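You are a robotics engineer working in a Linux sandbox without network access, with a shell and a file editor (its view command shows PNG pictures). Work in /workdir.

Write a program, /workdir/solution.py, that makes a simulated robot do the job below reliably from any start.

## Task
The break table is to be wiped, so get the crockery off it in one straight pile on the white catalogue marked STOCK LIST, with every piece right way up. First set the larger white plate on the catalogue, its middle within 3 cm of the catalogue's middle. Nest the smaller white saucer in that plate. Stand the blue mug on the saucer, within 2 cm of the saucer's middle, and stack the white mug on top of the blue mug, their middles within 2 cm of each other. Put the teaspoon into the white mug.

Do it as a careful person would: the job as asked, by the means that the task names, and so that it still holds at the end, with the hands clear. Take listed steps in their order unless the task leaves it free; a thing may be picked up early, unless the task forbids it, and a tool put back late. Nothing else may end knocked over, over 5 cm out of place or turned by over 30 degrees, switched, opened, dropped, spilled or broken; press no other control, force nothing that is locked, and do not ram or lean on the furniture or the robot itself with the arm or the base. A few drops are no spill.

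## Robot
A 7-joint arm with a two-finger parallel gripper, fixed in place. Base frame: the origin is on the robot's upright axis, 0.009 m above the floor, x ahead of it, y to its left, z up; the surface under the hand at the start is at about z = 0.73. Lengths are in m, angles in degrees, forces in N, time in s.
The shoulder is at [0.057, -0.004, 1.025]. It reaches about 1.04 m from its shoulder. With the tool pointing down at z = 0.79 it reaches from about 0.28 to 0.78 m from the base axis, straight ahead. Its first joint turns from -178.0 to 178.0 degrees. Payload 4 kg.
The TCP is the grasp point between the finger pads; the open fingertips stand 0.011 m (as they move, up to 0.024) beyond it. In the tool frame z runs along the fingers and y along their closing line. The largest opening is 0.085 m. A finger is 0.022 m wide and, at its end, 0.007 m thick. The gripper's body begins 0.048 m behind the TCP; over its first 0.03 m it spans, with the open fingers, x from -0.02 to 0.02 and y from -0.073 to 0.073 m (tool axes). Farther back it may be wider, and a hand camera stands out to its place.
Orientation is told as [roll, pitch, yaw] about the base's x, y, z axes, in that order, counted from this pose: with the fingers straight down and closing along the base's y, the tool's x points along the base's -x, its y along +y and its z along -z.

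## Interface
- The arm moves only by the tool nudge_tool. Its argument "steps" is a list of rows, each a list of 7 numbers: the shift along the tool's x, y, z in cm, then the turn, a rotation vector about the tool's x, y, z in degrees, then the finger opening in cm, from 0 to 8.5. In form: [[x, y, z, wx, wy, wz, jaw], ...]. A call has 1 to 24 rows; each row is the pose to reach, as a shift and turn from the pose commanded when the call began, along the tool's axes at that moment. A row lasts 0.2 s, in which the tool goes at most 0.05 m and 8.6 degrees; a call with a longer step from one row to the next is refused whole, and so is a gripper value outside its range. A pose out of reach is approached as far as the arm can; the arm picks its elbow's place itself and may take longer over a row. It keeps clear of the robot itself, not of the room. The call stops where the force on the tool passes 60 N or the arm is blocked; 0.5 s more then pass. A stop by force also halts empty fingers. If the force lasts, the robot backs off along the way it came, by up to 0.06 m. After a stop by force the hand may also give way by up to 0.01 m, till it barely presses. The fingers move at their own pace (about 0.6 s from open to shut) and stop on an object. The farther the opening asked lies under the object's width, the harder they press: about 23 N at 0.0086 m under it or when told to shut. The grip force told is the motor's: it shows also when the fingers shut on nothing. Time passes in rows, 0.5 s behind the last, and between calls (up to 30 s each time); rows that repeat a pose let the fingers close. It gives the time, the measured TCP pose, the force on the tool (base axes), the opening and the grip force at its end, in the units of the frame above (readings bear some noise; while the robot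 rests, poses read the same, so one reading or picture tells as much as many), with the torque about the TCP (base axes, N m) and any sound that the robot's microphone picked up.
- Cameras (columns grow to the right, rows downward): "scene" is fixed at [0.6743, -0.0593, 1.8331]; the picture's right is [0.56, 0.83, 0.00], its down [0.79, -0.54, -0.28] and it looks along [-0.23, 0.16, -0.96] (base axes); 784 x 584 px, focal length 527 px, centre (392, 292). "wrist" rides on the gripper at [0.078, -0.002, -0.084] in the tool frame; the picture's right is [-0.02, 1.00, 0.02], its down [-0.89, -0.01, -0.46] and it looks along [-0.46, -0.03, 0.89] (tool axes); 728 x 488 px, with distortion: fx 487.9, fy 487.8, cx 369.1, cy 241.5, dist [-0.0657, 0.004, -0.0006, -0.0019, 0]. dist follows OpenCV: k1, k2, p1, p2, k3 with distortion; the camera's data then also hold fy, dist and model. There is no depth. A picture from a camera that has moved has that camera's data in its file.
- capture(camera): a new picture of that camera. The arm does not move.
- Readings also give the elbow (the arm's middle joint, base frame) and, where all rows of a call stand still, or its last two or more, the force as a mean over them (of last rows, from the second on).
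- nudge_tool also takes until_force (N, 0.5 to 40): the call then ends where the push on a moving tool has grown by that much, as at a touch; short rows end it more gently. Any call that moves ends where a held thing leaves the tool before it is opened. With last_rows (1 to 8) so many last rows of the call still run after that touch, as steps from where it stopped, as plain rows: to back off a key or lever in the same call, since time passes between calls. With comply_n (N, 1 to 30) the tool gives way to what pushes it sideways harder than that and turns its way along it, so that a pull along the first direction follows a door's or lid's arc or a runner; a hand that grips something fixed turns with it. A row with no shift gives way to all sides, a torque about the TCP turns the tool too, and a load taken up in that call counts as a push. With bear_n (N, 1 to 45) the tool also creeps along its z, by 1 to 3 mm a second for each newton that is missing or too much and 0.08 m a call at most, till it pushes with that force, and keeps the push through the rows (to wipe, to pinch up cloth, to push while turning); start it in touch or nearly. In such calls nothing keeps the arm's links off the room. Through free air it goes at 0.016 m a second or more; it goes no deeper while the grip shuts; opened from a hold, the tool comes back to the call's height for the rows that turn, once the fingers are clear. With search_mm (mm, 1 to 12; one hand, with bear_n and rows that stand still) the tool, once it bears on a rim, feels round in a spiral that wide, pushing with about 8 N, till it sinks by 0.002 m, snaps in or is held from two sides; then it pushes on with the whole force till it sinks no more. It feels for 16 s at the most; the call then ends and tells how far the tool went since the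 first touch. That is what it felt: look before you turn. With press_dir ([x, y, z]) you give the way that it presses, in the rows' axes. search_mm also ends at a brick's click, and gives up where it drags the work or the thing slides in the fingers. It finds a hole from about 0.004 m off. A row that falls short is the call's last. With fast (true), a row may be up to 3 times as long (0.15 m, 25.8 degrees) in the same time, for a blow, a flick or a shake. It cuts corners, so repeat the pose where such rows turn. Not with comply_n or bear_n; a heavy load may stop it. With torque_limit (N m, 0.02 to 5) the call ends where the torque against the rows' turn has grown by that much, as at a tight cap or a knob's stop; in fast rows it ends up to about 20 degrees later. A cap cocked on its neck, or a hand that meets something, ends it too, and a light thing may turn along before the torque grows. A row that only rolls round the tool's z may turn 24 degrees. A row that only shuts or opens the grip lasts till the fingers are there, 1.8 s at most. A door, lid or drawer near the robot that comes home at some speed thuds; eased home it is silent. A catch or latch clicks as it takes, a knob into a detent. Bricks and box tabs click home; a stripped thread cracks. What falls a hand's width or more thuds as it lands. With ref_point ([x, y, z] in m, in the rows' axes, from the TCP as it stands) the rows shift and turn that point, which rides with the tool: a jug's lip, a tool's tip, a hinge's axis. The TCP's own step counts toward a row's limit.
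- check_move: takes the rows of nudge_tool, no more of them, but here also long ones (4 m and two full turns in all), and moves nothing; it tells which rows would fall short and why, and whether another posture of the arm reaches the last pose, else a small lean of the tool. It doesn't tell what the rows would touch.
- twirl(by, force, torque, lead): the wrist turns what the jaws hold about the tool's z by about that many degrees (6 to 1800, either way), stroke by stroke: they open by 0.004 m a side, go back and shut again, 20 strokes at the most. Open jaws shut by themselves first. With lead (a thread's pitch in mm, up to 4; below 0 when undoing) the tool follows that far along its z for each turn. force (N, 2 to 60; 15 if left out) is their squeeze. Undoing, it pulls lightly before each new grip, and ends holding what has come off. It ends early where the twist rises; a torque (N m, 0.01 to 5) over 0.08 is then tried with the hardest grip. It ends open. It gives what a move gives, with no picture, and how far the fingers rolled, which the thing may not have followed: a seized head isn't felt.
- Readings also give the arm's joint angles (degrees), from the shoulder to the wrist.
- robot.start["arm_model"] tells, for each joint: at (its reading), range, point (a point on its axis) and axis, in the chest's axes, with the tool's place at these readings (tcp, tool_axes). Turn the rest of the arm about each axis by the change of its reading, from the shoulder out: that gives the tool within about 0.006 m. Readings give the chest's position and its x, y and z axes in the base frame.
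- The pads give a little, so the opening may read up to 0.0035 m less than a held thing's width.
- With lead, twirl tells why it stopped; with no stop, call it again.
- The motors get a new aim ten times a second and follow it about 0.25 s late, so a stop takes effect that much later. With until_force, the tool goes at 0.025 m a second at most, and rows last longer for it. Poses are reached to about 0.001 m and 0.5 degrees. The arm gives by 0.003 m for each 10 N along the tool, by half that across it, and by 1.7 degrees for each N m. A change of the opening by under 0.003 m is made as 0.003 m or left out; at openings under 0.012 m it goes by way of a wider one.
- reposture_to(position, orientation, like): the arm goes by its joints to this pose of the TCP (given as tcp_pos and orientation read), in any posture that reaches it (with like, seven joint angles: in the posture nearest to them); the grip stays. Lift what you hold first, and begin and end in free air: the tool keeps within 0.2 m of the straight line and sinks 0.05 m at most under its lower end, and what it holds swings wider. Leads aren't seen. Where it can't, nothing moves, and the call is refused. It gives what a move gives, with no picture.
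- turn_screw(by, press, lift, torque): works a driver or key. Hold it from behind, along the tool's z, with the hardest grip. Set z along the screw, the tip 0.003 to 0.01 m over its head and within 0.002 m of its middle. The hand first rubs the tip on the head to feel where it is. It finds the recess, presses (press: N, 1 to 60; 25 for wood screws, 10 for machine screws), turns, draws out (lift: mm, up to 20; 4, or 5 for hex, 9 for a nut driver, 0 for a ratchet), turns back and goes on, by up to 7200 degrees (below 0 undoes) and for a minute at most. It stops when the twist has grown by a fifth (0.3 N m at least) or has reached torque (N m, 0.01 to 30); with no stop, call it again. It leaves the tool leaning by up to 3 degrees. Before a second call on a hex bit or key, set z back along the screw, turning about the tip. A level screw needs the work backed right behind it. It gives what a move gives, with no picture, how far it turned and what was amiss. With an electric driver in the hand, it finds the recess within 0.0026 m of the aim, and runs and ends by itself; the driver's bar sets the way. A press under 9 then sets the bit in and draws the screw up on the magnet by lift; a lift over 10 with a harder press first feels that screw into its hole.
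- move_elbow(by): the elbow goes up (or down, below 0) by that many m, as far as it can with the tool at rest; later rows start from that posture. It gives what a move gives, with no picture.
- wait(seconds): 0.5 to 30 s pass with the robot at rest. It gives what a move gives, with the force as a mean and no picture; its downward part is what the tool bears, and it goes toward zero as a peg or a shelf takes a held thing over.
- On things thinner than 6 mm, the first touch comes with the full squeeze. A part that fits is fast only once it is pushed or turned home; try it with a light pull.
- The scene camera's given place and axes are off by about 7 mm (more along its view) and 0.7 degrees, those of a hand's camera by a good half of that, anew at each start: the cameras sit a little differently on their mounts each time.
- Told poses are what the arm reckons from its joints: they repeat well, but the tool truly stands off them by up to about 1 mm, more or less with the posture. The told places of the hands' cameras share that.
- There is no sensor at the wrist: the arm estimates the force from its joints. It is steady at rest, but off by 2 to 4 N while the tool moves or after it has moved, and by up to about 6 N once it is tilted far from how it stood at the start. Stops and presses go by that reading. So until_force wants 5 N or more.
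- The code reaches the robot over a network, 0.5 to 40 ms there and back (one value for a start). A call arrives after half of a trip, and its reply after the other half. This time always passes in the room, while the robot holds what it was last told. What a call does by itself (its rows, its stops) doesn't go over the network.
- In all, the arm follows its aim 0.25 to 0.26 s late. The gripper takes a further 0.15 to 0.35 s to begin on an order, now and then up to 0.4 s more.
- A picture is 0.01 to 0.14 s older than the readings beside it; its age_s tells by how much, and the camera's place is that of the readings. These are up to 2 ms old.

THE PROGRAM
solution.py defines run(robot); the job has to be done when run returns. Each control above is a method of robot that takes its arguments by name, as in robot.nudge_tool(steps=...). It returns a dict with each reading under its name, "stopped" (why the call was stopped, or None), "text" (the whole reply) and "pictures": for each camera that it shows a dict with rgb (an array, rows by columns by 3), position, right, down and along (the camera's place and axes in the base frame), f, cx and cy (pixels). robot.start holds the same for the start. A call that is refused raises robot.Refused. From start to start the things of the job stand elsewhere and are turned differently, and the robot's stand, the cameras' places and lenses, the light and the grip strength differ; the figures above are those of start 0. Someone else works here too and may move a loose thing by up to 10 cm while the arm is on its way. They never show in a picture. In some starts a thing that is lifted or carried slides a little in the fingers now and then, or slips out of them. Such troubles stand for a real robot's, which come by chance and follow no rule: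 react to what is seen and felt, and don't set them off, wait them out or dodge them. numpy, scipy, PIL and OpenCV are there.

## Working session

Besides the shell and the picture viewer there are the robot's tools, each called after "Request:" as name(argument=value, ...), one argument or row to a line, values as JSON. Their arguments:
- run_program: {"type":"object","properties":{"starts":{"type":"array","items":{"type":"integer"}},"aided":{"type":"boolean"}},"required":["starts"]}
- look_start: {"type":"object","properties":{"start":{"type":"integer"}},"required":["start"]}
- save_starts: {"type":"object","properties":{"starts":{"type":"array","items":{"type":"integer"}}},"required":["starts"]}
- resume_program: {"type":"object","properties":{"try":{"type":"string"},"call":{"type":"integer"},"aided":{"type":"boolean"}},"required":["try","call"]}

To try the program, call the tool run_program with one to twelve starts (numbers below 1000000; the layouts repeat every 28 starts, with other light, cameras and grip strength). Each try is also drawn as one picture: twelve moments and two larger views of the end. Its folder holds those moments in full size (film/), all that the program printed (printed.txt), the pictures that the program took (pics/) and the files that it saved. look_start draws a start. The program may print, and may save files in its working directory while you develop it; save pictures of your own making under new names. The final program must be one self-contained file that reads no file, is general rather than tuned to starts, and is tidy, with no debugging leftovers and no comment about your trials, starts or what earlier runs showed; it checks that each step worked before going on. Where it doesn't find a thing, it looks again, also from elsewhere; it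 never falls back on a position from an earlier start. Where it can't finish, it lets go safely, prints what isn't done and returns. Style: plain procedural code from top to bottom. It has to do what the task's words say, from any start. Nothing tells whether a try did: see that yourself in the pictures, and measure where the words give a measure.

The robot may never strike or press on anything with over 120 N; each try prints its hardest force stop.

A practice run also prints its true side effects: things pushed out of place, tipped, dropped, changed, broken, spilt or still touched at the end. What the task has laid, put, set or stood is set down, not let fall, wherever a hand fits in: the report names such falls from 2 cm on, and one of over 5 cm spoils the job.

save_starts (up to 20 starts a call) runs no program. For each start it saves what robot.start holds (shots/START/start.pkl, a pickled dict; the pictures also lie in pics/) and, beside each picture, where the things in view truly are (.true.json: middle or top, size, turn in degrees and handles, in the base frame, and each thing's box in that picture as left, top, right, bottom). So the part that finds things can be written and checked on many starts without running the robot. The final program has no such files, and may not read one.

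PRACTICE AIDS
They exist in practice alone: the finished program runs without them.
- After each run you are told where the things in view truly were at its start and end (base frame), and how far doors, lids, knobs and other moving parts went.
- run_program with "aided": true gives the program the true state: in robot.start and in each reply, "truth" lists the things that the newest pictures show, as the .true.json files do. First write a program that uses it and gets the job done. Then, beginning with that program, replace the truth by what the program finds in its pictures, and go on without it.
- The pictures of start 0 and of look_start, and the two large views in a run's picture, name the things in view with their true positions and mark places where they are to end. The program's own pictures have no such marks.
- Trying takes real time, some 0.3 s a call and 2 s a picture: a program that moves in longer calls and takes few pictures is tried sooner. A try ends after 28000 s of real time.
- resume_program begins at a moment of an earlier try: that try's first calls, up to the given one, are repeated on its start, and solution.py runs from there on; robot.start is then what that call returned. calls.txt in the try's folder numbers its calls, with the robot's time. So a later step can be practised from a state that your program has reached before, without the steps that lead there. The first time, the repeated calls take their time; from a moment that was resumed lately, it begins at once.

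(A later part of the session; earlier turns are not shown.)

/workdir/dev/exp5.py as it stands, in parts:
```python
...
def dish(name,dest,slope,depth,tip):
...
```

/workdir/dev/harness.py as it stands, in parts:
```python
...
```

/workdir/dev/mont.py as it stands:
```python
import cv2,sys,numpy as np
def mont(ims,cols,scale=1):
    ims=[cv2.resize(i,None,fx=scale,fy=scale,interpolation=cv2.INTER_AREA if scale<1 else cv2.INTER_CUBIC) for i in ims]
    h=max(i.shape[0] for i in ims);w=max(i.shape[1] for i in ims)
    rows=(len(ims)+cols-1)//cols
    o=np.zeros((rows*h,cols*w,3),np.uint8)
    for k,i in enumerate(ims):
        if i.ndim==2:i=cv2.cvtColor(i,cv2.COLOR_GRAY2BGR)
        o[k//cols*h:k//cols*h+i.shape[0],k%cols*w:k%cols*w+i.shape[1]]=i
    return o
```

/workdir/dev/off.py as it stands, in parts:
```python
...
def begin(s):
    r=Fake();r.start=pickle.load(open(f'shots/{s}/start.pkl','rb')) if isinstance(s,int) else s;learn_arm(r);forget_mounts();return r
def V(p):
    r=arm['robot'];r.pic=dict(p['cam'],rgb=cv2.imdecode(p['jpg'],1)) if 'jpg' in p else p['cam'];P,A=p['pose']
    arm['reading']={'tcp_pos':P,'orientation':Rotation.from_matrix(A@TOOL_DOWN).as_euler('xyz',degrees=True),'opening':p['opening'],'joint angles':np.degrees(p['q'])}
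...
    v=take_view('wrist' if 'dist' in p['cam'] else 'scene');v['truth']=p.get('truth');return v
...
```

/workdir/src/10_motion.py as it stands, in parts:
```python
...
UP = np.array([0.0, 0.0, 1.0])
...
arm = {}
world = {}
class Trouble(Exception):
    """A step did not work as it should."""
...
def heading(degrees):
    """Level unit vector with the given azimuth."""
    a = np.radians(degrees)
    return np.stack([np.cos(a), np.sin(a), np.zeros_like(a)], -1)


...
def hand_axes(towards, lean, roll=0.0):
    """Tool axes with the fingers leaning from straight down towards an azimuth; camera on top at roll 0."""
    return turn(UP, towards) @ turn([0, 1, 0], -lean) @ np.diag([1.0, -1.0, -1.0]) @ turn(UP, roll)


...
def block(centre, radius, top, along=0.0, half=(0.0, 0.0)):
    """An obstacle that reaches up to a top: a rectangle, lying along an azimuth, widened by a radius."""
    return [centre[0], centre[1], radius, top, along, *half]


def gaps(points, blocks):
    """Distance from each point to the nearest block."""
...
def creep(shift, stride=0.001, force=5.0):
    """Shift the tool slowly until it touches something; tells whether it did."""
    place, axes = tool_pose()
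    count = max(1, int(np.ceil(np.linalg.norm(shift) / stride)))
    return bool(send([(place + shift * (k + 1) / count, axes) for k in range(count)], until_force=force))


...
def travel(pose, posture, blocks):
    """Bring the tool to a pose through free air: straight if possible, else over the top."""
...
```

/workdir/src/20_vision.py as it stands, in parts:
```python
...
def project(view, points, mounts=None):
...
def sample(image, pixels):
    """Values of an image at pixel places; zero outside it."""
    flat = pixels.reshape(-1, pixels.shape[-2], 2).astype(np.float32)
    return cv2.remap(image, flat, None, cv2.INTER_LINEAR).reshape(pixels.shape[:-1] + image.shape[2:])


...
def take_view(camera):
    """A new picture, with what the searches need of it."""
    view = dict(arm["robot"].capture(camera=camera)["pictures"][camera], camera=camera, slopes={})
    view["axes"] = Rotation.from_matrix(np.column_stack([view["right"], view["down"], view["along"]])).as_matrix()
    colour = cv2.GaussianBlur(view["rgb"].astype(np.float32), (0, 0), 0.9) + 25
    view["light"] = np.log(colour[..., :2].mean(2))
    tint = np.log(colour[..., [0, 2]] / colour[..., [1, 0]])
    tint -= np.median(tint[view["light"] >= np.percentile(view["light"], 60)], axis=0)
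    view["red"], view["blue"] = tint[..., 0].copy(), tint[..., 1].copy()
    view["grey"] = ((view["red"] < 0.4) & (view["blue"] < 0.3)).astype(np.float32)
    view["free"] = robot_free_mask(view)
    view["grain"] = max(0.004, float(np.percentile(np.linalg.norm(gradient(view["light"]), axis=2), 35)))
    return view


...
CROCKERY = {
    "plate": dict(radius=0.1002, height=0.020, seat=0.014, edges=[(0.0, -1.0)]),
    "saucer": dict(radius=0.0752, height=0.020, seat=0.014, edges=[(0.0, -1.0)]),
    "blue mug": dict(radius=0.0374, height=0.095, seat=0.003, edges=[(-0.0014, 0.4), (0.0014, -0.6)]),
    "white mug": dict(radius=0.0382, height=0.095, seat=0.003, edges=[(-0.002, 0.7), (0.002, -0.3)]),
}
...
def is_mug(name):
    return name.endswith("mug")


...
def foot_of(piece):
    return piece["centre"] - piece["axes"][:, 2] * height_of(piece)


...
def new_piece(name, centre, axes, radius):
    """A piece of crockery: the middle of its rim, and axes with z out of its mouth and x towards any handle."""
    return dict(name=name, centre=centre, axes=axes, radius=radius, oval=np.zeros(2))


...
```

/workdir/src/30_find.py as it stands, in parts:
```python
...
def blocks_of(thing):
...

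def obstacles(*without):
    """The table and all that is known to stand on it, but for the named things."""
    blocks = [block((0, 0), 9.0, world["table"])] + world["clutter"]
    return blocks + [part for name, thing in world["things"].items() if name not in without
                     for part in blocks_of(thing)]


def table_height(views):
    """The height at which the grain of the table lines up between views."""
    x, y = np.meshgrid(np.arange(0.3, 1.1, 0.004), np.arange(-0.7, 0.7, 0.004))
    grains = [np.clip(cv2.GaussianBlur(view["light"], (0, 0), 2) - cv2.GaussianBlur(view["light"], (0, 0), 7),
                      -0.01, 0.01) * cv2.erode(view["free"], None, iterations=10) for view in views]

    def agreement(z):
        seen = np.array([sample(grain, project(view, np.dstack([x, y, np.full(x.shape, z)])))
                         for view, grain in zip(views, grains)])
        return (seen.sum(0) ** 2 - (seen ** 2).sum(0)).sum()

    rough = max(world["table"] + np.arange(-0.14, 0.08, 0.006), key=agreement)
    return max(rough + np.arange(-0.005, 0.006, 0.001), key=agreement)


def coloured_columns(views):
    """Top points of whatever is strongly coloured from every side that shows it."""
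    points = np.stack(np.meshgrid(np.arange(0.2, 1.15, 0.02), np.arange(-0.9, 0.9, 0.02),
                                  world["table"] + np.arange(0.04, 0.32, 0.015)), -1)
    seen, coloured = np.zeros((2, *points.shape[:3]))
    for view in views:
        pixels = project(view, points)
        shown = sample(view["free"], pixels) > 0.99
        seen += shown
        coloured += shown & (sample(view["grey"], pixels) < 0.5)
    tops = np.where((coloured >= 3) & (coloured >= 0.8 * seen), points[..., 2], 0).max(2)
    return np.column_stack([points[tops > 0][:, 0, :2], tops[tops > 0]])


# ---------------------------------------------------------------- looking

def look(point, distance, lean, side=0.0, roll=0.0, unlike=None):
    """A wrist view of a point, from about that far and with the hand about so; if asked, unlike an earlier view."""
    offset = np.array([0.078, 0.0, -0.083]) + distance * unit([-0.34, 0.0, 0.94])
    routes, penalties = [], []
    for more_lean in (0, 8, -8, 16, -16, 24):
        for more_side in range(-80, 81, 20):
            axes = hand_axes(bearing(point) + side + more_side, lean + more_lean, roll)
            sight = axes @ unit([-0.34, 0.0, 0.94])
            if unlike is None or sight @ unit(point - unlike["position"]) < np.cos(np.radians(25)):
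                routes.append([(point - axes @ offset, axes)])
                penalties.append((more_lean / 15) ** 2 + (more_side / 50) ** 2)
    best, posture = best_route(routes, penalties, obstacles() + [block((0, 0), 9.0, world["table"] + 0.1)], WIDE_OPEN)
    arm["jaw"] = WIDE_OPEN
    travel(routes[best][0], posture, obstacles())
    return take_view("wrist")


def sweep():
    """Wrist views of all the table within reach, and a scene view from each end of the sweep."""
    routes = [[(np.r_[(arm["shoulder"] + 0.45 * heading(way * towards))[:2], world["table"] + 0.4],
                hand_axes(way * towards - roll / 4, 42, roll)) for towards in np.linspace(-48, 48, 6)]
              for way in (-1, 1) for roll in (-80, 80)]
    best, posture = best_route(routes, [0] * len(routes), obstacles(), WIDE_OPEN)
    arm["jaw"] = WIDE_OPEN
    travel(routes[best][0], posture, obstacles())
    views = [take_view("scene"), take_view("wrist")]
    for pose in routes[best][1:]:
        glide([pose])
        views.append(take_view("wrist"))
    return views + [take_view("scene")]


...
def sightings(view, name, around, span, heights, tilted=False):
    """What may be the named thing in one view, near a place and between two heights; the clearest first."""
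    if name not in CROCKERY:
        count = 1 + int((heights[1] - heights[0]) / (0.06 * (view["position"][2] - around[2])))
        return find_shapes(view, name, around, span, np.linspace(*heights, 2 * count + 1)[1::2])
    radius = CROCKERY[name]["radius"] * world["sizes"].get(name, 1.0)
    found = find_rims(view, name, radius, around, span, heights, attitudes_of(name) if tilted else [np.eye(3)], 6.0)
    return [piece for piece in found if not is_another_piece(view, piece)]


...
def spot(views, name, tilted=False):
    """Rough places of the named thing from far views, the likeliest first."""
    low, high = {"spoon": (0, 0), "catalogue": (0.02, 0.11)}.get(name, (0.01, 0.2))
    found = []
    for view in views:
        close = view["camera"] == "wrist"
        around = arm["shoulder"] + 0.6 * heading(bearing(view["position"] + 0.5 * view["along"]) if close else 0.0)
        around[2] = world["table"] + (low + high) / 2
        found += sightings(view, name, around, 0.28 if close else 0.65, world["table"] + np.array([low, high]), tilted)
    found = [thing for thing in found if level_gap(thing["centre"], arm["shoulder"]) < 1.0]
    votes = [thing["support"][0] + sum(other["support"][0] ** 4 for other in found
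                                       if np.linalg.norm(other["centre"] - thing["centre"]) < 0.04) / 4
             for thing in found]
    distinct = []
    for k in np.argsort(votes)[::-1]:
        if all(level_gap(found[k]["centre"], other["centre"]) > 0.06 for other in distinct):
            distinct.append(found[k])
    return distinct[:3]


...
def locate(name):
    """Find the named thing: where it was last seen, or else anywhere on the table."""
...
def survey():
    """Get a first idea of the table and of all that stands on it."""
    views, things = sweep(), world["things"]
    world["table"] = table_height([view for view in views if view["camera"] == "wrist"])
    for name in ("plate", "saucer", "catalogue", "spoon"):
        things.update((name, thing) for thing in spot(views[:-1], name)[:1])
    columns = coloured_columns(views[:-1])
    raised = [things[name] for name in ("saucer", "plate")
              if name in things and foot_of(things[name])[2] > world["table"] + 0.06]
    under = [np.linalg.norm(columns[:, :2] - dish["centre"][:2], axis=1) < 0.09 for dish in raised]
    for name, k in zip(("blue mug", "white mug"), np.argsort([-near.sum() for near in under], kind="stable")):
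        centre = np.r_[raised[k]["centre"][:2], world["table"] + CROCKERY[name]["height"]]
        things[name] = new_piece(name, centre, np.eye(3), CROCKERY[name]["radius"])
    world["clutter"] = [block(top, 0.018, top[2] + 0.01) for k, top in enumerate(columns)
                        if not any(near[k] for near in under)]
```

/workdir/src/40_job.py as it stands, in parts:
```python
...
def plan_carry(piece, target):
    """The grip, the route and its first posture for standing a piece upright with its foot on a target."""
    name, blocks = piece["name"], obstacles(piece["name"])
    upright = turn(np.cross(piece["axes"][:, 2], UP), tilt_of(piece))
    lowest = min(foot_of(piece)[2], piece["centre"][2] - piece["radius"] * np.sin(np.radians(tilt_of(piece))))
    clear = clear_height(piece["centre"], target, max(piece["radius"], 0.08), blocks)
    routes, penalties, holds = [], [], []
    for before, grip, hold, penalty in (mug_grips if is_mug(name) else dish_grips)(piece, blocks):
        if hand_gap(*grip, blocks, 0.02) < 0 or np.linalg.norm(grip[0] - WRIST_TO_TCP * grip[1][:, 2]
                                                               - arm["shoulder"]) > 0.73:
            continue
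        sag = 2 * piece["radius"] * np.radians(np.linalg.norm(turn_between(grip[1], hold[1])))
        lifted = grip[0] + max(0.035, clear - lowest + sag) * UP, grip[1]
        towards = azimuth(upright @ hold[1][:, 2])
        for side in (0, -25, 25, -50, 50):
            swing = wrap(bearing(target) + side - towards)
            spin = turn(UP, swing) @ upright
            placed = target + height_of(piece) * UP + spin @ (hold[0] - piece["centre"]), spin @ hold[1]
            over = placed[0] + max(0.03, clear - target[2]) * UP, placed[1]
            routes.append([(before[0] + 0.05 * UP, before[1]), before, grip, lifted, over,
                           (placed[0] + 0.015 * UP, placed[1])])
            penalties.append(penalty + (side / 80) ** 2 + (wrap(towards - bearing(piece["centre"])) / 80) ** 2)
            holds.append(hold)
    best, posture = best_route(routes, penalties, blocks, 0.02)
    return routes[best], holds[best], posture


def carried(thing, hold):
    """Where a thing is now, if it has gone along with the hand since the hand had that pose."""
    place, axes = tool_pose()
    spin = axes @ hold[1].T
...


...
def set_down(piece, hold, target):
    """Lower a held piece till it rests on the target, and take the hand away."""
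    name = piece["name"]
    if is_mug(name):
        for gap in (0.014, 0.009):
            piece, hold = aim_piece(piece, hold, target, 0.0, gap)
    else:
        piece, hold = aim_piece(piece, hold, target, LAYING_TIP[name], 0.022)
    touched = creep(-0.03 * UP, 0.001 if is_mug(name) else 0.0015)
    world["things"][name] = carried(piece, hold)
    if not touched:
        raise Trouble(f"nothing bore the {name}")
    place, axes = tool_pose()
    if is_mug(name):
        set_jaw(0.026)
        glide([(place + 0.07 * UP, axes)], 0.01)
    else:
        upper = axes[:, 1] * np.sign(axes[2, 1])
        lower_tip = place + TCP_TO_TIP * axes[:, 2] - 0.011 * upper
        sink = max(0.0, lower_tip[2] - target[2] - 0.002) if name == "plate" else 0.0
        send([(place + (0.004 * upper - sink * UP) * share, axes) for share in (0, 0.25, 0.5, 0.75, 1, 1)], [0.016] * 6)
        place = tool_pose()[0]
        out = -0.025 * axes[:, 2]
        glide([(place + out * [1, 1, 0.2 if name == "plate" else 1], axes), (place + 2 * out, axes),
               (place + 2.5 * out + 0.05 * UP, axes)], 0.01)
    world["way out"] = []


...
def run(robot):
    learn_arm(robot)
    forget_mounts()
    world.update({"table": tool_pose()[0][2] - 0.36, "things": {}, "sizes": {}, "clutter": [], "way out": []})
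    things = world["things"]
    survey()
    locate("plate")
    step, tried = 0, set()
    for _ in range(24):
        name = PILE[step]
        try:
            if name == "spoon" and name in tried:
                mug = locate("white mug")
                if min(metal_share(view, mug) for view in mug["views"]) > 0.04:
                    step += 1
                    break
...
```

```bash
    """Whether a pose is within the arm's length, and the hand clear of the blocks there."""
    wrist = pose[0] - WRIST_TO_TCP * pose[1][:, 2]
    return np.linalg.norm(wrist - arm["shoulder"]) < 0.73 and hand_gap(*pose, blocks, jaw) > 0


def filled_in(route, count):
    """A route with so many more poses, put in where its legs are longest."""
    legs = list(zip(route, route[1:]))
    lengths = np.array([np.linalg.norm(b[0] - a[0]) + np.linalg.norm(turn_between(a[1], b[1])) / 300 for a, b in legs])
    parts = np.ones(len(legs), int)
    for _ in range(count):
        parts[np.argmax(lengths / parts)] += 1
    return route[:1] + [between(a, b, (k + 1) / n) for (a, b), n in zip(legs, parts) for k in range(n)]


def best_route(''')
open('/workdir/src/10_motion.py','w').write(s)
E
cat > dev/harness.py <<'E'


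# ======== development harness
import pickle, time, traceback
np.set_printoptions(precision=2, suppress=True, linewidth=200)
PICS=[];LAST={};LOG=[]
def log(*a):LOG.append('%6.1f '%arm['reading']['time_s']+' '.join(str(x) for x in a))
_print=print
def print(*a):log('  !',*a)
def track(r):
    if 'truth' not in r:return
    p,A=tool_pose()
    for t in r['truth']:
        c=np.array(t['centre']);n=t['name']
        if n=='marker pen':continue
        if n=='mug':
            d=lambda k:min(np.linalg.norm(LAST[k][0]-c),np.linalg.norm(LAST[k][1]-A.T@(c-p))+.005)
            ks=sorted([k for k in LAST if k.startswith('mug')],key=d)
            n=ks[0] if ks and (len(ks)==2 or d(ks[0])<.15) else f'mug{len(ks)}'
        h=A.T@(c-p)
        if n in LAST and np.linalg.norm(LAST[n][0]-c)>.0035 and np.linalg.norm(LAST[n][1]-h)>.0035:
            log('  ~',world.get('stage'),n,'world',((c-LAST[n][0])*1e3).round(),'hand',((h-LAST[n][1])*1e3).round(),'yaw',LAST[n][2]['yaw'],t['yaw'],'tilt',LAST[n][2]['tilt'],t['tilt'])
        LAST[n]=(c,h,t)
def true_of(th):
    L=[v[2] for k,v in LAST.items() if th['name'].split()[-1] in k]
    if not L:return ''
    t=min(L,key=lambda t:np.linalg.norm(np.array(t['centre'])+UP*t['size'][2]/2-th['centre']));c=np.array(t['centre'])
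    if th['name'] in CROCKERY:
        m=th['centre']-th['axes'][:,2]*t['size'][2]/2
        if is_mug(th['name']):m=m+(heading(t['yaw']) if t['tilt']<20 else th['axes'][:,0])*t['size'][0]*.1545
    else:m=th['centre'];c[2]=t['foot_top_z'][int(th['name']=='catalogue')]
    return f"err {((m-c)*1e3).round(1)} tilt {tilt_of(th):.1f}/{t['tilt']} yaw {wrap(azimuth(th['axes'][:,0])-t['yaw']):.0f}"
def desc(th):return 'None' if not th else f"{th['name']} {th['centre'].round(3).tolist()} {true_of(th)} sup {th.get('support')} su {th.get('surprise',0):.1f} size {size_of(th) if 'radius' in th else th['size']:.3f}"
def wrapf(name,after=None):
    f=globals()[name]
    def g(*a,**k):
        old=world.get('stage')
        if name in STAGES:world['stage']=name
        t=time.process_time()
        try:r=f(*a,**k)
        finally:world['stage']=old
        if after:after(r,*a,**k)
        if time.process_time()-t>6 and name not in STAGES:log('slow',name,round(time.process_time()-t))
        return r
    globals()[name]=g
STAGES=['locate','take_piece','carry','set_down','put_spoon','let_go','survey']
def a_send(r,poses,*a,**k):
    R=arm['reading'];track(R)
    if world.get('stage') not in('locate','survey') or r:log('    send',world.get('stage'),R['tcp_pos'],'F',R['contact_force'],'o',R['opening'],R['gripper_force'],(r or '')[:70],R.get('sound',''))
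def a_view(v,cam):
    PICS.append(dict(tag=world.get('stage'),t=arm['reading']['time_s'],cam={k:v[k] for k in v if k in('position','right','down','along','f','fy','cx','cy','dist')},jpg=cv2.imencode('.jpg',v['rgb'],[1,96])[1],pose=tool_pose(),truth=[x[2] for x in LAST.values()],opening=arm['reading']['opening'],q=joints_now(),mounts=(arm['mounts'],arm['mount spread']),table=world['table'],sizes=dict(world['sizes'])));v['n']=len(PICS)-1
for n in STAGES:wrapf(n)
wrapf('send',a_send);wrapf('reposture',lambda r,*a:(track(arm['reading']),log('    reposture',np.degrees(joints_now()).round(),arm['reading']['stopped'])))
wrapf('take_view',a_view)
wrapf('measure',lambda r,v,s,*a:log('measure',v['n'],desc(r) if r else 'FAILED '+desc(s)))
wrapf('inspect',lambda r,n,p,*a,**k:r or log('inspect FAILED',n,p,len(PICS)-1))
wrapf('spot',lambda r,v,n,*a:log('spot',n,[desc(x) for x in r[:1]],len(r)))
wrapf('fit_held',lambda r,v,e:log('held',v[0]['n'],desc(r) if r else 'FAILED','| expected',true_of(e)))
wrapf('metal_share',lambda r,v,m:log('metal',v['n'],round(r,3)))
wrapf('table_height',lambda r,v:log('table',round(r,4),[x[2]['foot_top_z'][0] for k,x in LAST.items() if 'spoon' in k]))
wrapf('best_route',lambda r,R,P,*a:len(R[0])>1 and log('route',len(R),round(P[r[0]],2),np.degrees(r[1]).round()))
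wrapf('plan_carry');wrapf('sightings')
wrapf('survey',lambda r:log('clutter',len(world['clutter']),*[np.round(f(world['clutter'],0)[[0,1,3]],2) for f in(np.min,np.max) if world['clutter']]))
_run=run
def run(robot):
    learn_arm(robot);track(robot.start)
    try:(experiment if 'experiment' in globals() else _run)(robot)
    except Exception:log('  ! CRASH',traceback.format_exc())
    finally:
        pickle.dump(PICS,open('p.pkl','wb'));open('log.txt','w').write('\n'.join(LOG)+'\n')
        _print('\n'.join(l[:110] for l in LOG if '  !' in l)[-420:])
E
cat > dev/mk.sh <<'E'
cd /workdir; cat src/*.py "$@" > solution.py; python3 -m py_compile solution.py && wc -l solution.py
E
python3 - <<'E'
s=open('/workdir/dev/off.py').read()
s=s.replace("r.pic=p['cam'];","r.pic=dict(p['cam'],rgb=cv2.imdecode(p['jpg'],1)) if 'jpg' in p else p['cam'];")
s=s.replace("    v=take_view(","    if 'mounts' in p:arm['mounts'],arm['mount spread']=p['mounts'];world.update(table=p['table'],sizes=p['sizes'])\n    v=take_view(")
open('/workdir/dev/off.py','w').write(s)
E
sh dev/mk.sh dev/harness.py
```

```text
1408 solution.py
```

Request:
run_program(
  starts=[0,6],
  aided=true,
)

```text
start 0: the program ran to its end; ended at 698 s after 264 calls; force stops 0; side effects: none; picture: runs/010_start0/film.png
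truly, at the start (base frame, m): side plate middle [0.626, -0.138, 0.835], turned -92.0 degrees; stock catalogue middle [0.677, 0.28, 0.785], turned -84.0 degrees; saucer middle [0.463, 0.549, 0.833], turned -92.0 degrees; mug middle [0.462, 0.531, 0.777], turned -92.0 degrees; teaspoon middle [0.476, -0.03, 0.737], turned 147.0 degrees
truly, at the end (base frame, m): side plate middle [0.683, 0.28, 0.802], turned -44.0 degrees; stock catalogue middle [0.677, 0.28, 0.785], turned -84.0 degrees; saucer middle [0.463, 0.549, 0.833], turned -92.0 degrees; mug middle [0.462, 0.531, 0.777], turned -92.0 degrees; mug middle [0.625, -0.156, 0.777], turned -92.0 degrees; teaspoon middle [0.476, -0.03, 0.737], turned 147.0 degrees
hand
 516.8   ! saucer: no room for the hand
 539.2   ! saucer: no room for the hand
 561.2   ! saucer: no room for the hand
 582.6   ! saucer: no room for the hand
 605.1   ! saucer: no room for the hand
 627.1   ! saucer: no room for the hand
 649.8   ! saucer: no room for the hand
 674.0   ! saucer: no room for the hand
 695.5   ! saucer: no room for the hand
 698.0   ! Not done: saucer, blue mug, white mug, spoon

start 6: the program ran to its end; ended at 247 s after 137 calls; force stops 0; side effects: none; picture: runs/010_start6/film.png
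truly, at the start (base frame, m): side plate middle [0.688, -0.095, 0.865], turned -83.0 degrees; stock catalogue middle [0.674, 0.334, 0.813], turned -75.0 degrees; saucer middle [0.415, 0.57, 0.863], turned -83.0 degrees; mug middle [0.417, 0.552, 0.806], turned -83.0 degrees; mug middle [0.69, -0.113, 0.806], turned -83.0 degrees; teaspoon middle [0.527, 0.121, 0.765], turned 150.0 degrees
truly, at the end (base frame, m): side plate middle [0.682, 0.337, 0.831], turned -34.0 degrees; stock catalogue middle [0.674, 0.334, 0.814], turned -75.0 degrees; saucer middle [0.415, 0.57, 0.863], turned -83.0 degrees; mug middle [0.417, 0.552, 0.806], turned -83.0 degrees; mug middle [0.69, -0.113, 0.806], turned -83.0 degrees; teaspoon middle [0.527, 0.121, 0.765], turned 150.0 degrees
hand
 200.3   ! saucer: no room for the hand
 205.9   ! saucer: no room for the hand
 211.3   ! saucer: no room for the hand
 217.4   ! saucer: no room for the hand
 223.4   ! saucer: no room for the hand
 228.8   ! saucer: no room for the hand
 234.1   ! saucer: no room for the hand
 239.4   ! saucer: no room for the hand
 244.9   ! saucer: no room for the hand
 247.4   ! Not done: saucer, blue mug, white mug, spoon
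```

```bash
cd /workdir; head -42 runs/010_start0/log.txt | cut -c1-190; grep -v send runs/010_start6/log.txt | head -20 | cut -c1-190
```

```text
   0.0 route 4 0 [ 23.  -6.  -8. 108. -34.  48. 133.]
   5.0     reposture [ 14.  -1. -18. 103. -33.  47. 132.] None
  16.9 table 0.7295 [0.73]
  16.9 spot plate ['plate [0.633, -0.134, 0.846] err [6.9 3.8 0.6] tilt 0.9/0 yaw 92 sup [1.] su 0.1 size 1.000'] 1
  16.9 spot saucer ['saucer [0.458, 0.541, 0.859] err [-5.2 -8.  16.4] tilt 0.8/0 yaw 92 sup [1.] su 0.1 size 1.000'] 3
  16.9 slow sightings 10
  16.9 spot catalogue ['catalogue [0.671, 0.288, 0.806] err [-6.1  7.6 13.8] tilt 0.0/0 yaw -0 sup [0.92] su 0.0 size 0.978'] 1
  16.9 slow spot 39
  16.9 spot spoon ['spoon [0.472, -0.037, 0.73] err [-4.  -6.6 -0.5] tilt 0.0/0 yaw 1 sup [0.89] su 0.0 size 0.992'] 2
  16.9 slow spot 13
  16.9 clutter 32 [ 0.62 -0.08  0.78] [0.96 0.6  1.  ]
  61.9 measure 8 plate [0.628, -0.139, 0.843] err [ 2.5 -0.7 -2.1] tilt 0.3/0 yaw 92 sup [1. 1. 1.] su 1.6 size 1.000
  75.6     reposture [  6.  10.   3. 104. 121. -38. -99.] None
  78.0 measure 11 catalogue [0.68, 0.282, 0.795] err [2.7 1.6 3. ] tilt 0.0/0 yaw -0 sup [0.97] su 0.0 size 0.994
  88.8     reposture [-16.  11.  -2.  86.   0.  58.   0.] None
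 101.5     reposture [-48.  14.   7. 101. 120. -70. -73.] None
 103.6 measure 13 plate [0.626, -0.138, 0.845] err [-0.1 -0.2  0. ] tilt 0.5/0 yaw 92 sup [1. 1.] su 1.3 size 1.000
 103.6 route 520 0.26 [ 31.  39.  -1. 133. 100.  65. -82.]
 106.4     send take_piece [0.5126, -0.1972, 1.1204] F [-2.4, -1.6, -1.0] o 0.0268 0.0  
 114.6     reposture [ 28.   9.  -4. 120.  78.  66. -33.] None
 117.0     send take_piece [0.5238, -0.0359, 0.9135] F [-1.6, -3.8, -1.6] o 0.0268 0.1  
 118.7     send take_piece [0.5237, -0.0359, 0.8644] F [-0.7, -3.1, -0.9] o 0.0268 0.1  
 121.6     send take_piece [0.5556, -0.0676, 0.8435] F [-1.3, -3.3, -1.3] o 0.0268 0.0  
 123.1     send take_piece [0.5558, -0.0675, 0.8436] F [-1.1, -3.1, 0.5] o 0.0044 20.4  
 124.9     send carry [0.5549, -0.0689, 0.8783] F [-2.4, -3.3, -6.1] o 0.0044 20.6  
 129.1     send carry [0.5812, 0.2824, 0.8704] F [-3.7, -3.6, -4.5] o 0.0044 21.0  
 129.1 held 16 plate [0.679, 0.28, 0.87] err [-1.4  0.3  1. ] tilt 2.1/2 yaw 93 sup [1.   0.99] su 1.4 size 1.001 | expected err [0.3 1.3 2.8] tilt 0.1/2 yaw 93
 131.6     send carry [0.5853, 0.2837, 0.8473] F [-4.1, -2.7, -3.4] o 0.0044 20.7  
 136.1   ~ set_down side plate world [  1.   1. -21.] hand [ 0.  6. -2.] yaw -49.0 -48.0 tilt 8 3
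 136.1     send set_down [0.585, 0.284, 0.8188] F [-3.1, -1.1, -0.5] o 0.0048 20.5  
 136.1   ! plate: nothing bore the plate
 140.8   ~ let_go side plate world [ -54. -418.   48.] hand [ 5. -5.  3.] yaw -48.0 -89.0 tilt 3 3
 140.8     send let_go [0.5562, -0.0681, 0.8637] F [-1.6, -2.3, -4.5] o 0.0044 20.9  
 144.1     send let_go [0.556, -0.0679, 0.8472] F [-1.4, -2.9, -2.4] o 0.0044 20.3 stopped in row 14: the force on the tool changed by as much as was ask 
 145.6     send let_go [0.556, -0.068, 0.8472] F [-1.6, -3.0, -1.6] o 0.022 0.1  
 147.7     send let_go [0.5233, -0.0347, 0.8639] F [-0.6, -3.5, -2.8] o 0.022 0.0  
 159.8     reposture [-20.   6. -17. 115. 106. -39. -79.] None
 161.9 inspect FAILED plate [0.68 0.28 0.81] 19
 161.9 route 4 0 [ -26.   -5.    7.  111.   35.   43. -134.]
 170.8     reposture [ -29.   -1.    5.  106.   34.   43. -133.] None
 182.3 spot plate ['plate [0.631, -0.136, 0.844] err [ 2.   0.2 -0.9] tilt 0.6/0 yaw 88 sup [1.] su 0.0 size 1.000'] 3
 197.2     reposture [  22.   13.   -5.  102. -119.  -68.   74.] None
   0.0 route 4 0 [ -26.   -6.    7.  102.   30.   52. -127.]
  14.0 table 0.7563 [0.758]
  14.0 spot plate ['plate [0.691, -0.097, 0.87] err [ 3.3 -2.3 -4.7] tilt 1.4/0 yaw 83 sup [1.] su 0.2 size 1.000'] 2
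  14.0 spot saucer ['saucer [0.404, 0.552, 0.903] err [-10.5 -18.3  29.8] tilt 0.8/0 yaw 83 sup [1.] su 0.1 size 1.000'] 3
  14.0 slow sightings 11
  14.0 spot catalogue ['catalogue [0.67, 0.33, 0.833] err [-3.7 -4.1 11.6] tilt 0.0/0 yaw -1 sup [0.91] su 0.0 size 0.992'] 1
  14.0 slow spot 40
  14.0 spot spoon ['spoon [0.528, 0.121, 0.756] err [ 0.8 -0.1 -1.7] tilt 0.0/0 yaw 1 sup [0.88] su 0.0 size 1.017'] 3
  14.0 slow spot 13
  14.0 clutter 77 [0.42 0.06 0.81] [1.   0.68 1.05]
  59.6 measure 8 plate [0.69, -0.095, 0.872] err [ 1.9  0.3 -2.6] tilt 0.4/0 yaw 83 sup [1. 1. 1.] su 1.6 size 1.019
  67.9 measure 11 catalogue [0.677, 0.336, 0.825] err [2.6 1.8 3.9] tilt 0.0/0 yaw -1 sup [0.96] su 0.0 size 1.013
  81.4     reposture [-26.   2.   9. 110. 119. -42. -96.] None
  83.6 measure 13 plate [0.688, -0.095, 0.875] err [-0.4  0.1  0.2] tilt 0.7/0 yaw 83 sup [1. 1.] su 1.2 size 1.018
  83.6 route 480 0.31 [ 35.  38.   4. 119.  91.  61. -65.]
  93.1     reposture [ 33.  16.   1. 105.  74.  68. -25.] None
 107.6 held 16 plate [0.675, 0.335, 0.899] err [-2.5 -1.   1.8] tilt 1.2/1 yaw 83 sup [1. 1.] su 0.9 size 1.018 | expected err [0.3 0.3 2.1] tilt 0.0/1 yaw 83
 126.4 measure 18 plate [0.683, 0.337, 0.84] err [ 0.5  0.3 -0.5] tilt 0.4/0 yaw 34 sup [1. 1.] su 1.8 size 1.020
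 133.2     reposture [57. 19. -2. 70.  1. 66.  0.] None
 137.1 measure 20 saucer [0.415, 0.57, 0.872] err [ 0.3  0.4 -0.8] tilt 1.0/0 yaw 83 sup [1. 1.] su 2.1 size 1.018
```

```bash
cd /workdir; cat > dev/t6.py <<'E'
exec(open('dev/off.py').read())
for s in(0,6):
    begin(s);P=pickle.load(open(f'runs/010_start{s}/p.pkl','rb'));vs=[V(p) for p in P[:8]]
    print(coloured_columns(vs[:-1]).round(2).tolist())
cv2.imwrite('/tmp/m.png',mont([(v['rgb'][:,:,::-1]*v['grey'][...,None]+(1-v['grey'][...,None])*[0,255,0]).astype(np.uint8) for v in vs],4,.5))
E
python3 dev/t6.py | sed 's/0\././g; s/ //g'
```

```text
[[.88,-.04,1.0],[.9,-.04,.98],[.92,-.04,.97],[.88,-.02,1.0],[.9,-.02,.98],[.92,-.02,.97],[.94,-.02,.94],[.9,.0,.98],[.92,.0,.97],[.94,.0,.97],[.92,.02,.97],[.94,.02,.97],[.96,.02,.95],[.62,.48,.86],[.64,.48,.83],[.66,.48,.8],[.62,.5,.8],[.64,.5,.85],[.66,.5,.82],[.68,.5,.79],[.64,.52,.79],[.66,.52,.83],[.68,.52,.8],[.68,.54,.82],[.7,.54,.79],[.7,.56,.8],[.72,.58,.8]]
[[.9,.06,1.03],[.92,.06,1.02],[.94,.06,1.0],[.88,.08,1.03],[.9,.08,1.03],[.92,.08,1.02],[.94,.08,1.0],[.96,.08,1.0],[.98,.08,.97],[.88,.1,1.03],[.9,.1,1.02],[.92,.1,1.02],[.94,.1,1.0],[.96,.1,1.0],[.98,.1,.97],[1.0,.1,.94],[.88,.12,1.02],[.9,.12,1.02],[.92,.12,1.02],[.94,.12,1.0],[.96,.12,1.0],[.98,.12,.96],[1.0,.12,.93],[.92,.14,1.0],[.94,.14,1.0],[.96,.14,.97],[.98,.14,.94],[.42,.46,.9],[.58,.46,.93],[.42,.48,.88],[.58,.48,.93],[.6,.48,.91],[.56,.5,.94],[.58,.5,.93],[.6,.5,.9],[.62,.5,.88],[.56,.52,.93],[.58,.52,.91],[.6,.52,.9],[.62,.52,.87],[.64,.52,.85],[.56,.54,.91],[.58,.54,.91],[.6,.54,.9],[.62,.54,.87],[.64,.54,.85],[.66,.54,.82],[.56,.56,.88],[.58,.56,.9],[.6,.56,.88],[.62,.56,.87],[.64,.56,.84],[.56,.58,.87],[.58,.58,.87],[.6,.58,.88],[.62,.58,.85],[.64,.58,.84],[.56,.6,.85],[.58,.6,.85],[.6,.6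,.87],[.62,.6,.85],[.64,.6,.82],[.56,.62,.84],[.58,.62,.84],[.6,.62,.84],[.62,.62,.85],[.56,.64,.82],[.58,.64,.82],[.6,.64,.82],[.62,.64,.82]]
```

View /tmp/m.png

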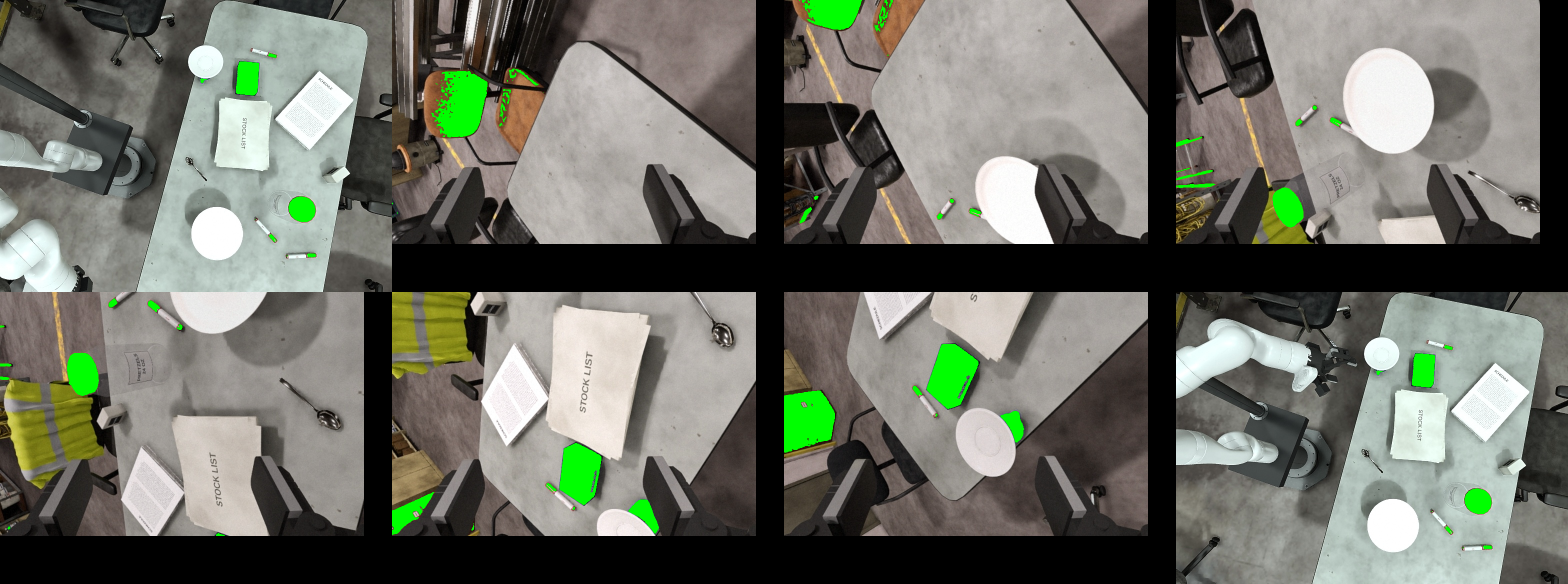

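```bash
cd /workdir; python3 - <<'E'
s=open('src/30_find.py').read()
a=s.index("def obstacles(");b=s.index("def table_height(")
s=s[:a]+'''def obstacles(*without):
    """The table and all that is known to stand on it, but for the named things."""
    blocks = [block((0, 0), 9.0, world["table"])]
    if "clutter" not in without:
        tops = {(x, y): z for x, y, z in world["clutter"]}
        blocks += [block(place, 0.016, top + 0.008) for place, top in tops.items()]
    return blocks + [part for name, thing in world["things"].items() if name not in without
                     for part in blocks_of(thing)]


'''+s[b:]
a=s.index("def coloured_columns(");b=s.index("# ---------------------------------------------------------------- looking")
s=s[:a]+'''def coloured_points(views):
    """Points over the table that look strongly coloured from every side that shows them."""
    points = np.stack(np.meshgrid(np.arange(0.2, 1.15, 0.02), np.arange(-0.9, 0.9, 0.02),
                                  world["table"] + np.arange(0.04, 0.32, 0.015)), -1)
    seen, coloured = np.zeros((2, *points.shape[:3]))
    for view in views:
        pixels = project(view, points)
        shown = sample(view["free"], pixels) > 0.99
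        seen += shown
        coloured += shown & (sample(view["grey"], pixels) < 0.5)
    return points[(coloured >= 3) & (coloured >= 0.8 * seen)]


def trim_clutter(view):
    """Forget those points of the clutter at which a view shows nothing coloured."""
    points = world["clutter"]
    if len(points):
        sights = points[:, None] + (view["position"] - points)[:, None] * np.linspace(0.05, 0.9, 30)[:, None]
        hidden = gaps(sights, obstacles("clutter")).min(1) < 0.003
        world["clutter"] = points[hidden | (sample(view["free"] * view["grey"], project(view, points)) < 0.99)]


'''+s[b:]
s=s.replace('''    travel(routes[best][0], posture, obstacles())
    return take_view("wrist")
''','''    travel(routes[best][0], posture, obstacles())
    view = take_view("wrist")
    trim_clutter(view)
    return view
''')
s=s.replace('''    routes = [[(np.r_[(arm["shoulder"] + 0.45 * heading(way * towards))[:2], world["table"] + 0.4],
                hand_axes(way * towards - roll / 4, 42, roll)) for towards in np.linspace(-48, 48, 6)]
              for way in (-1, 1) for roll in (-80, 80)]
''','''    routes = [[(np.r_[(arm["shoulder"] + 0.45 * heading(towards))[:2], world["table"] + 0.4],
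                hand_axes(towards + roll / 3, 40, roll)) for towards in np.linspace(-58, 58, 6) * way]
              for way in (-1, 1) for roll in (-90, 90)]
''')
a=s.index("    columns = coloured_columns(")
s=s[:a]+'''    points = coloured_points(views[:-1])
    raised = [things[name] for name in ("saucer", "plate")
              if name in things and foot_of(things[name])[2] > world["table"] + 0.06]
    under = [np.linalg.norm(points[:, :2] - dish["centre"][:2], axis=1) < 0.1 for dish in raised]
    for name, k in zip(("blue mug", "white mug"), np.argsort([-near.sum() for near in under], kind="stable")):
        centre = np.r_[raised[k]["centre"][:2], world["table"] + CROCKERY[name]["height"]]
        things[name] = new_piece(name, centre, np.eye(3), CROCKERY[name]["radius"])
    world["clutter"] = points[sum(under, np.zeros(len(points))) == 0]
'''
s=s.replace('''world["table"] + np.array([low, high]), tilted)
''','''world["table"] + np.array([low, high]), tilted)
        if name == "catalogue" and any(thing["support"][0] > 0.72 for thing in found):
            break
''')
s=s.replace('''        count = 1 + int((heights[1] - heights[0]) / (0.06 *''','''        count = 1 + int((heights[1] - heights[0]) / (0.045 *''')
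open('src/30_find.py','w').write(s)
s=open('src/20_vision.py').read()
s=s.replace('view["blue"] < 0.3','view["blue"] < 0.22')
open('src/20_vision.py','w').write(s)
s=open('src/40_job.py').read()
s=s.replace("(placed[0] + 0.015 * UP, placed[1])","(placed[0] + 0.028 * UP, placed[1])")
s=s.replace('"clutter": []','"clutter": np.zeros((0, 3))')
s=s.replace('''    touched = creep(-0.03 * UP, 0.001 if is_mug(name) else 0.0015)
    world["things"][name] = carried(piece, hold)
    if not touched:
        raise Trouble(f"nothing bore the {name}")
''','''    load = arm["reading"]["contact_force"][2]
    touched = creep(-0.022 * UP, 0.001) if is_mug(name) else creep(-0.034 * UP, 0.0015)
    if not touched and arm["reading"]["contact_force"][2] < load + 1.5:
        raise Trouble(f"nothing bore the {name}")
    world["things"][name] = carried(piece, hold)
''')
s=s.replace('''    locate("plate")
    step, tried''','''    step, tried''')
open('src/40_job.py','w').write(s)
s=open('dev/harness.py').read()
s=s.replace("[[0,1,3]],2) for f in(np.min,np.max) if world['clutter']",",2) for f in(np.min,np.max) if len(world['clutter'])")
open('dev/harness.py','w').write(s)
E
cat > dev/t7.py <<'E'
exec(open('dev/off.py').read())
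begin(0)
for roll in(-90,90):
  for k in(1/4,1/3,.4):
    A=hand_axes(roll*k,40,roll);p=np.array([.5,0,.4]);e=p+A@[.078,0,-.084];d=A@[-.46,0,.89];r=A@[0,1,0]
    print(roll,k,[(e+(d+r*u)*(-e[2]/(d+r*u)[2]))[:2] for u in(-.7,0,.7)])
E
python3 dev/t7.py
```

```text
-90 0.25 [array([ 0.42, -0.09]), array([ 0.72, -0.35]), array([ 2.18, -1.61])]
-90 0.3333333333333333 [array([ 0.41, -0.08]), array([ 0.67, -0.37]), array([ 1.95, -1.81])]
-90 0.4 [array([ 0.4 , -0.07]), array([ 0.63, -0.39]), array([ 1.76, -1.96])]
90 0.25 [array([2.18, 1.61]), array([0.72, 0.35]), array([0.42, 0.09])]
90 0.3333333333333333 [array([1.95, 1.81]), array([0.67, 0.37]), array([0.41, 0.08])]
90 0.4 [array([1.76, 1.96]), array([0.63, 0.39]), array([0.4 , 0.07])]
```

```bash
cd /workdir; sed -i 's/hand_axes(towards + roll \/ 3, 40, roll)/hand_axes(towards - 0.4 * roll, 40, roll)/' src/30_find.py; sh dev/mk.sh dev/harness.py
```

```text
1422 solution.py
```

Request:
run_program(
  starts=[0,6,4],
  aided=true,
)

```text
start 0: the program ran to its end; ended at 387 s after 149 calls; force stops 0; side effects: none; picture: runs/011_start0/film.png
truly, at the start (base frame, m): side plate middle [0.626, -0.138, 0.835], turned -92.0 degrees; stock catalogue middle [0.677, 0.28, 0.785], turned -84.0 degrees; saucer middle [0.463, 0.549, 0.833], turned -92.0 degrees; mug middle [0.462, 0.531, 0.777], turned -92.0 degrees; teaspoon middle [0.476, -0.03, 0.737], turned 147.0 degrees
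truly, at the end (base frame, m): side plate middle [0.689, 0.279, 0.802], turned -33.0 degrees; stock catalogue middle [0.677, 0.28, 0.786], turned -84.0 degrees; saucer middle [0.692, 0.28, 0.808], turned -144.0 degrees; mug middle [0.682, 0.266, 0.852], turned -129.0 degrees; mug middle [0.701, 0.263, 0.942], turned -70.0 degrees; teaspoon middle [0.719, 0.277, 0.966], turned 176.0 degrees
 386.9   ! Done.

start 6: the program ran to its end; ended at 361 s after 148 calls; force stops 0; side effects: none; picture: runs/011_start6/film.png
truly, at the start (base frame, m): side plate middle [0.688, -0.095, 0.865], turned -83.0 degrees; stock catalogue middle [0.674, 0.334, 0.813], turned -75.0 degrees; saucer middle [0.415, 0.57, 0.863], turned -83.0 degrees; mug middle [0.417, 0.552, 0.806], turned -83.0 degrees; mug middle [0.69, -0.113, 0.806], turned -83.0 degrees; teaspoon middle [0.527, 0.121, 0.765], turned 150.0 degrees
truly, at the end (base frame, m): side plate middle [0.68, 0.336, 0.831], turned -34.0 degrees; stock catalogue middle [0.674, 0.334, 0.815], turned -75.0 degrees; saucer middle [0.682, 0.338, 0.837], turned -128.0 degrees; mug middle [0.677, 0.32, 0.882], turned -107.0 degrees; mug middle [0.695, 0.323, 0.974], turned -49.0 degrees; teaspoon middle [0.707, 0.336, 0.997], turned 179.0 degrees
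 361.0   ! Done.

start 4: the program ran to its end; ended at 362 s after 146 calls; force stops 0; side effects: none; picture: runs/011_start4/film.png
truly, at the start (base frame, m): side plate middle [0.637, -0.061, 0.868], turned -86.0 degrees; stock catalogue middle [0.643, 0.372, 0.816], turned -78.0 degrees; saucer middle [0.394, 0.622, 0.866], turned -86.0 degrees; mug middle [0.395, 0.604, 0.809], turned -86.0 degrees; mug middle [0.638, -0.079, 0.809], turned -86.0 degrees; teaspoon middle [0.537, 0.144, 0.767], turned -158.0 degrees
truly, at the end (base frame, m): side plate middle [0.646, 0.371, 0.834], turned -33.0 degrees; stock catalogue middle [0.643, 0.372, 0.818], turned -78.0 degrees; saucer middle [0.642, 0.369, 0.84], turned -103.0 degrees; mug middle [0.637, 0.352, 0.885], turned -118.0 degrees; mug middle [0.657, 0.355, 0.979], turned -46.0 degrees; teaspoon middle [0.661, 0.38, 1.004], turned -147.0 degrees
 361.7   ! Done.
```

```bash
cd /workdir; cp -r src src_v1
grep -v 'spot\|slow\|reposture\|route\|send take\|send carry' runs/011_start0/log.txt | sed 's/0\././g; s/stopped in row//; s/: the force.*//' | tr -s ' ' | cut -c1-170
```

```text
 27.4 table .7415 [.73]
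 27.4 clutter 155 [ .62 -.06 .78] [.94 .62 1.01]
 68.7 measure 8 catalogue [.685, .279, .796] err [ 8.2 -.8 3.5] tilt .0/0 yaw -0 sup [.97] su .0 size 1.004
 84.9 measure 10 plate [.628, -.139, .843] err [ 2.2 -.9 -1.8] tilt .3/0 yaw 92 sup [1. 1. 1.] su 1.6 size .999
 10.0 held 14 plate [.684, .278, .882] err [.2 .1 .6] tilt 2.2/2 yaw 92 sup [1. .98] su 1.8 size 1.000 | expected err [2.5 1.3 1.8] tilt .5/2 yaw 92
 108.3 ~ set_down side plate world [ . . -24.] hand [-. 6. -2.] yaw -33.0 -33.0 tilt 8 3
 108.3 send set_down [.5914, .2818, .8166] F [-3.1, -2.4, .1] o .0048 2.9 23
 11.5 send set_down [.5936, .2817, .8186] F [-3.7, -2.7, -1.2] o .016 .7 
 114.0 send set_down [.5392, .2822, .8995] F [-2.3, -2.5, -1.1] o .016 .0 
 129.6 measure 16 plate [.688, .279, .812] err [ .2 .8 -.4] tilt .4/0 yaw 33 sup [1. .99] su 1.0 size .999
 152.0 measure 18 saucer [.462, .549, .842] err [-.8 . -.8] tilt .6/0 yaw 92 sup [1. 1.] su .5 size 1.000
 168.9 held 21 saucer [.688, .276, .912] err [-.2 -.8 1. ] tilt 1.2/1 yaw 91 sup [.96 .61] su .7 size 1.000 | expected err [.6 2.1 2. ] tilt .2/1 yaw 92
 176.8 ~ set_down saucer world [ 2. . -17.] hand [ 1. -6. -2.] yaw -143.0 -144.0 tilt 11 5
 176.8 send set_down [.6258, .2531, .8268] F [-2.8, -2.2, -.5] o .0032 19.2 19
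 178.9 send set_down [.6272, .2537, .8309] F [-3.3, -1.7, -1.9] o .016 .4 
 182.3 send set_down [.5782, .2319, .9111] F [-3.0, -.8, -2.8] o .016 .0 
 193.6 measure 23 saucer [.692, .281, .817] err [ .1 .7 -1.2] tilt .6/0 yaw 144 sup [1. 1.] su .5 size .999
 199.3 measure 25 blue mug [.462, .549, .825] err [-.3 -.1 .6] tilt .5/0 yaw 2 sup [1. 1.] su .9 size .997
 217.2 held 28 blue mug [.691, .282, .987] err [-1. .2 1.8] tilt 1.7/1 yaw 3 sup [.94 .7 ] su .1 size .997 | expected err [ 1. -2.1 1. ] tilt .2/1 yaw 3
 22.9 held 29 blue mug [.692, .281, .912] err [-1.2 .5 1.7] tilt .3/1 yaw 3 sup [1. .72] su .0 size .997 | expected err [-1. .1 1.5] tilt .3/1 yaw 3
 225.3 send set_down [.6763, .3109, .8904] F [-1.8, -.7, -1.0] o .0085 23.3 9
 226.8 send set_down [.6763, .3109, .8903] F [-1.9, -.6, .3] o .026 .0 
 229.5 send set_down [.6763, .3105, .9602] F [-.7, .6, -1.4] o .026 .0 
 234.0 measure 30 blue mug [.693, .28, .899] err [ .5 . -.2] tilt .8/0 yaw 1 sup [1. .98] su .6 size .997
 251.9 measure 32 white mug [.626, -.138, .825] err [.6 . .3] tilt .3/0 yaw 2 sup [1. 1.] su .1 size .998
 28.8 held 35 white mug [.692, .279, 1.017] err [ 1.1 -.8 -4.6] tilt 1.4/1 yaw 2 sup [.75 .78] su .4 size .998 | expected err [ 2.3 -.7 -.1] tilt .2/1 yaw 4
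 285.1 held 36 white mug [.692, .28, 1.007] err [ .1 -.8 -2.7] tilt .1/1 yaw 4 sup [.7 .75] su .3 size .998 | expected err [ .7 -1.7 -4.9] tilt .1/1 yaw 2
 293.6 send set_down [.6765, .3123, .98] F [-.7, -1.0, -3.2] o .0085 22.9 18
 295.1 send set_down [.6773, .3132, .9801] F [-.6, -.2, -1.7] o .026 .1 
 297.6 send set_down [.6765, .3113, 1.0503] F [-2.2, .6, -1.5] o .026 .0 
 302.5 measure 37 white mug [.693, .281, .99] err [ .8 .9 -.3] tilt 1.6/1 yaw 2 sup [1. .93] su 1.0 size .997
 322.3 measure 39 spoon [.476, -.029, .724] err [-.3 1.3 -5.9] tilt .0/0 yaw 0 sup [.92] su .0 size 1.028
 328.4 send put_spoon [.4169, .0823, 1.1328] F [-1.4, -2.0, -1.9] o .0852 .0 
 341.5 send put_spoon [.4947, -.0408, .8679] F [.2, -.4, -.2] o .0852 .0 
 343.6 send put_spoon [.4947, -.0408, .8681] F [.2, -.7, -.4] o .0241 .1 
 348.0 send put_spoon [.4954, -.0412, .7774] F [-.9, -.2, -.6] o .0241 .1 
 352.3 send put_spoon [.4954, -.0414, .7539] F [.6, .0, -.2] o .0241 .1 19
 353.0 send put_spoon [.4952, -.0412, .7551] F [.4, .1, -.6] o .0241 .0 
 354.5 send put_spoon [.4952, -.0413, .7552] F [.4, .3, -.5] o .0081 22.8 
 372.0 send put_spoon [.7048, .2793, .9966] F [-2.9, -2.7, .9] o .0081 23.3 
 373.6 ~ put_spoon teaspoon world [ 4. . -3.] hand [-1. -. 5.] yaw 177.0 176.0 tilt 71 67
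 373.6 send put_spoon [.7048, .2793, .9966] F [-2.8, -2.8, .9] o .0237 .0 
 376.9 send put_spoon [.6315, .2863, 1.0976] F [-2.2, -3.0, -2.3] o .0237 .0 
 384.3 measure 42 white mug [.697, .279, .991] err [.3 1.5 1.3] tilt 2.8/3 yaw 66 sup [.89 .93] su 1.5 size .996
 384.3 metal 42 .534
 384.3 metal 43 .396
 386.9 send None [.5951, .2721, 1.1304] F [-1.1, -1.6, -1.5] o .0848 .0 
 386.9 ! Done.
```

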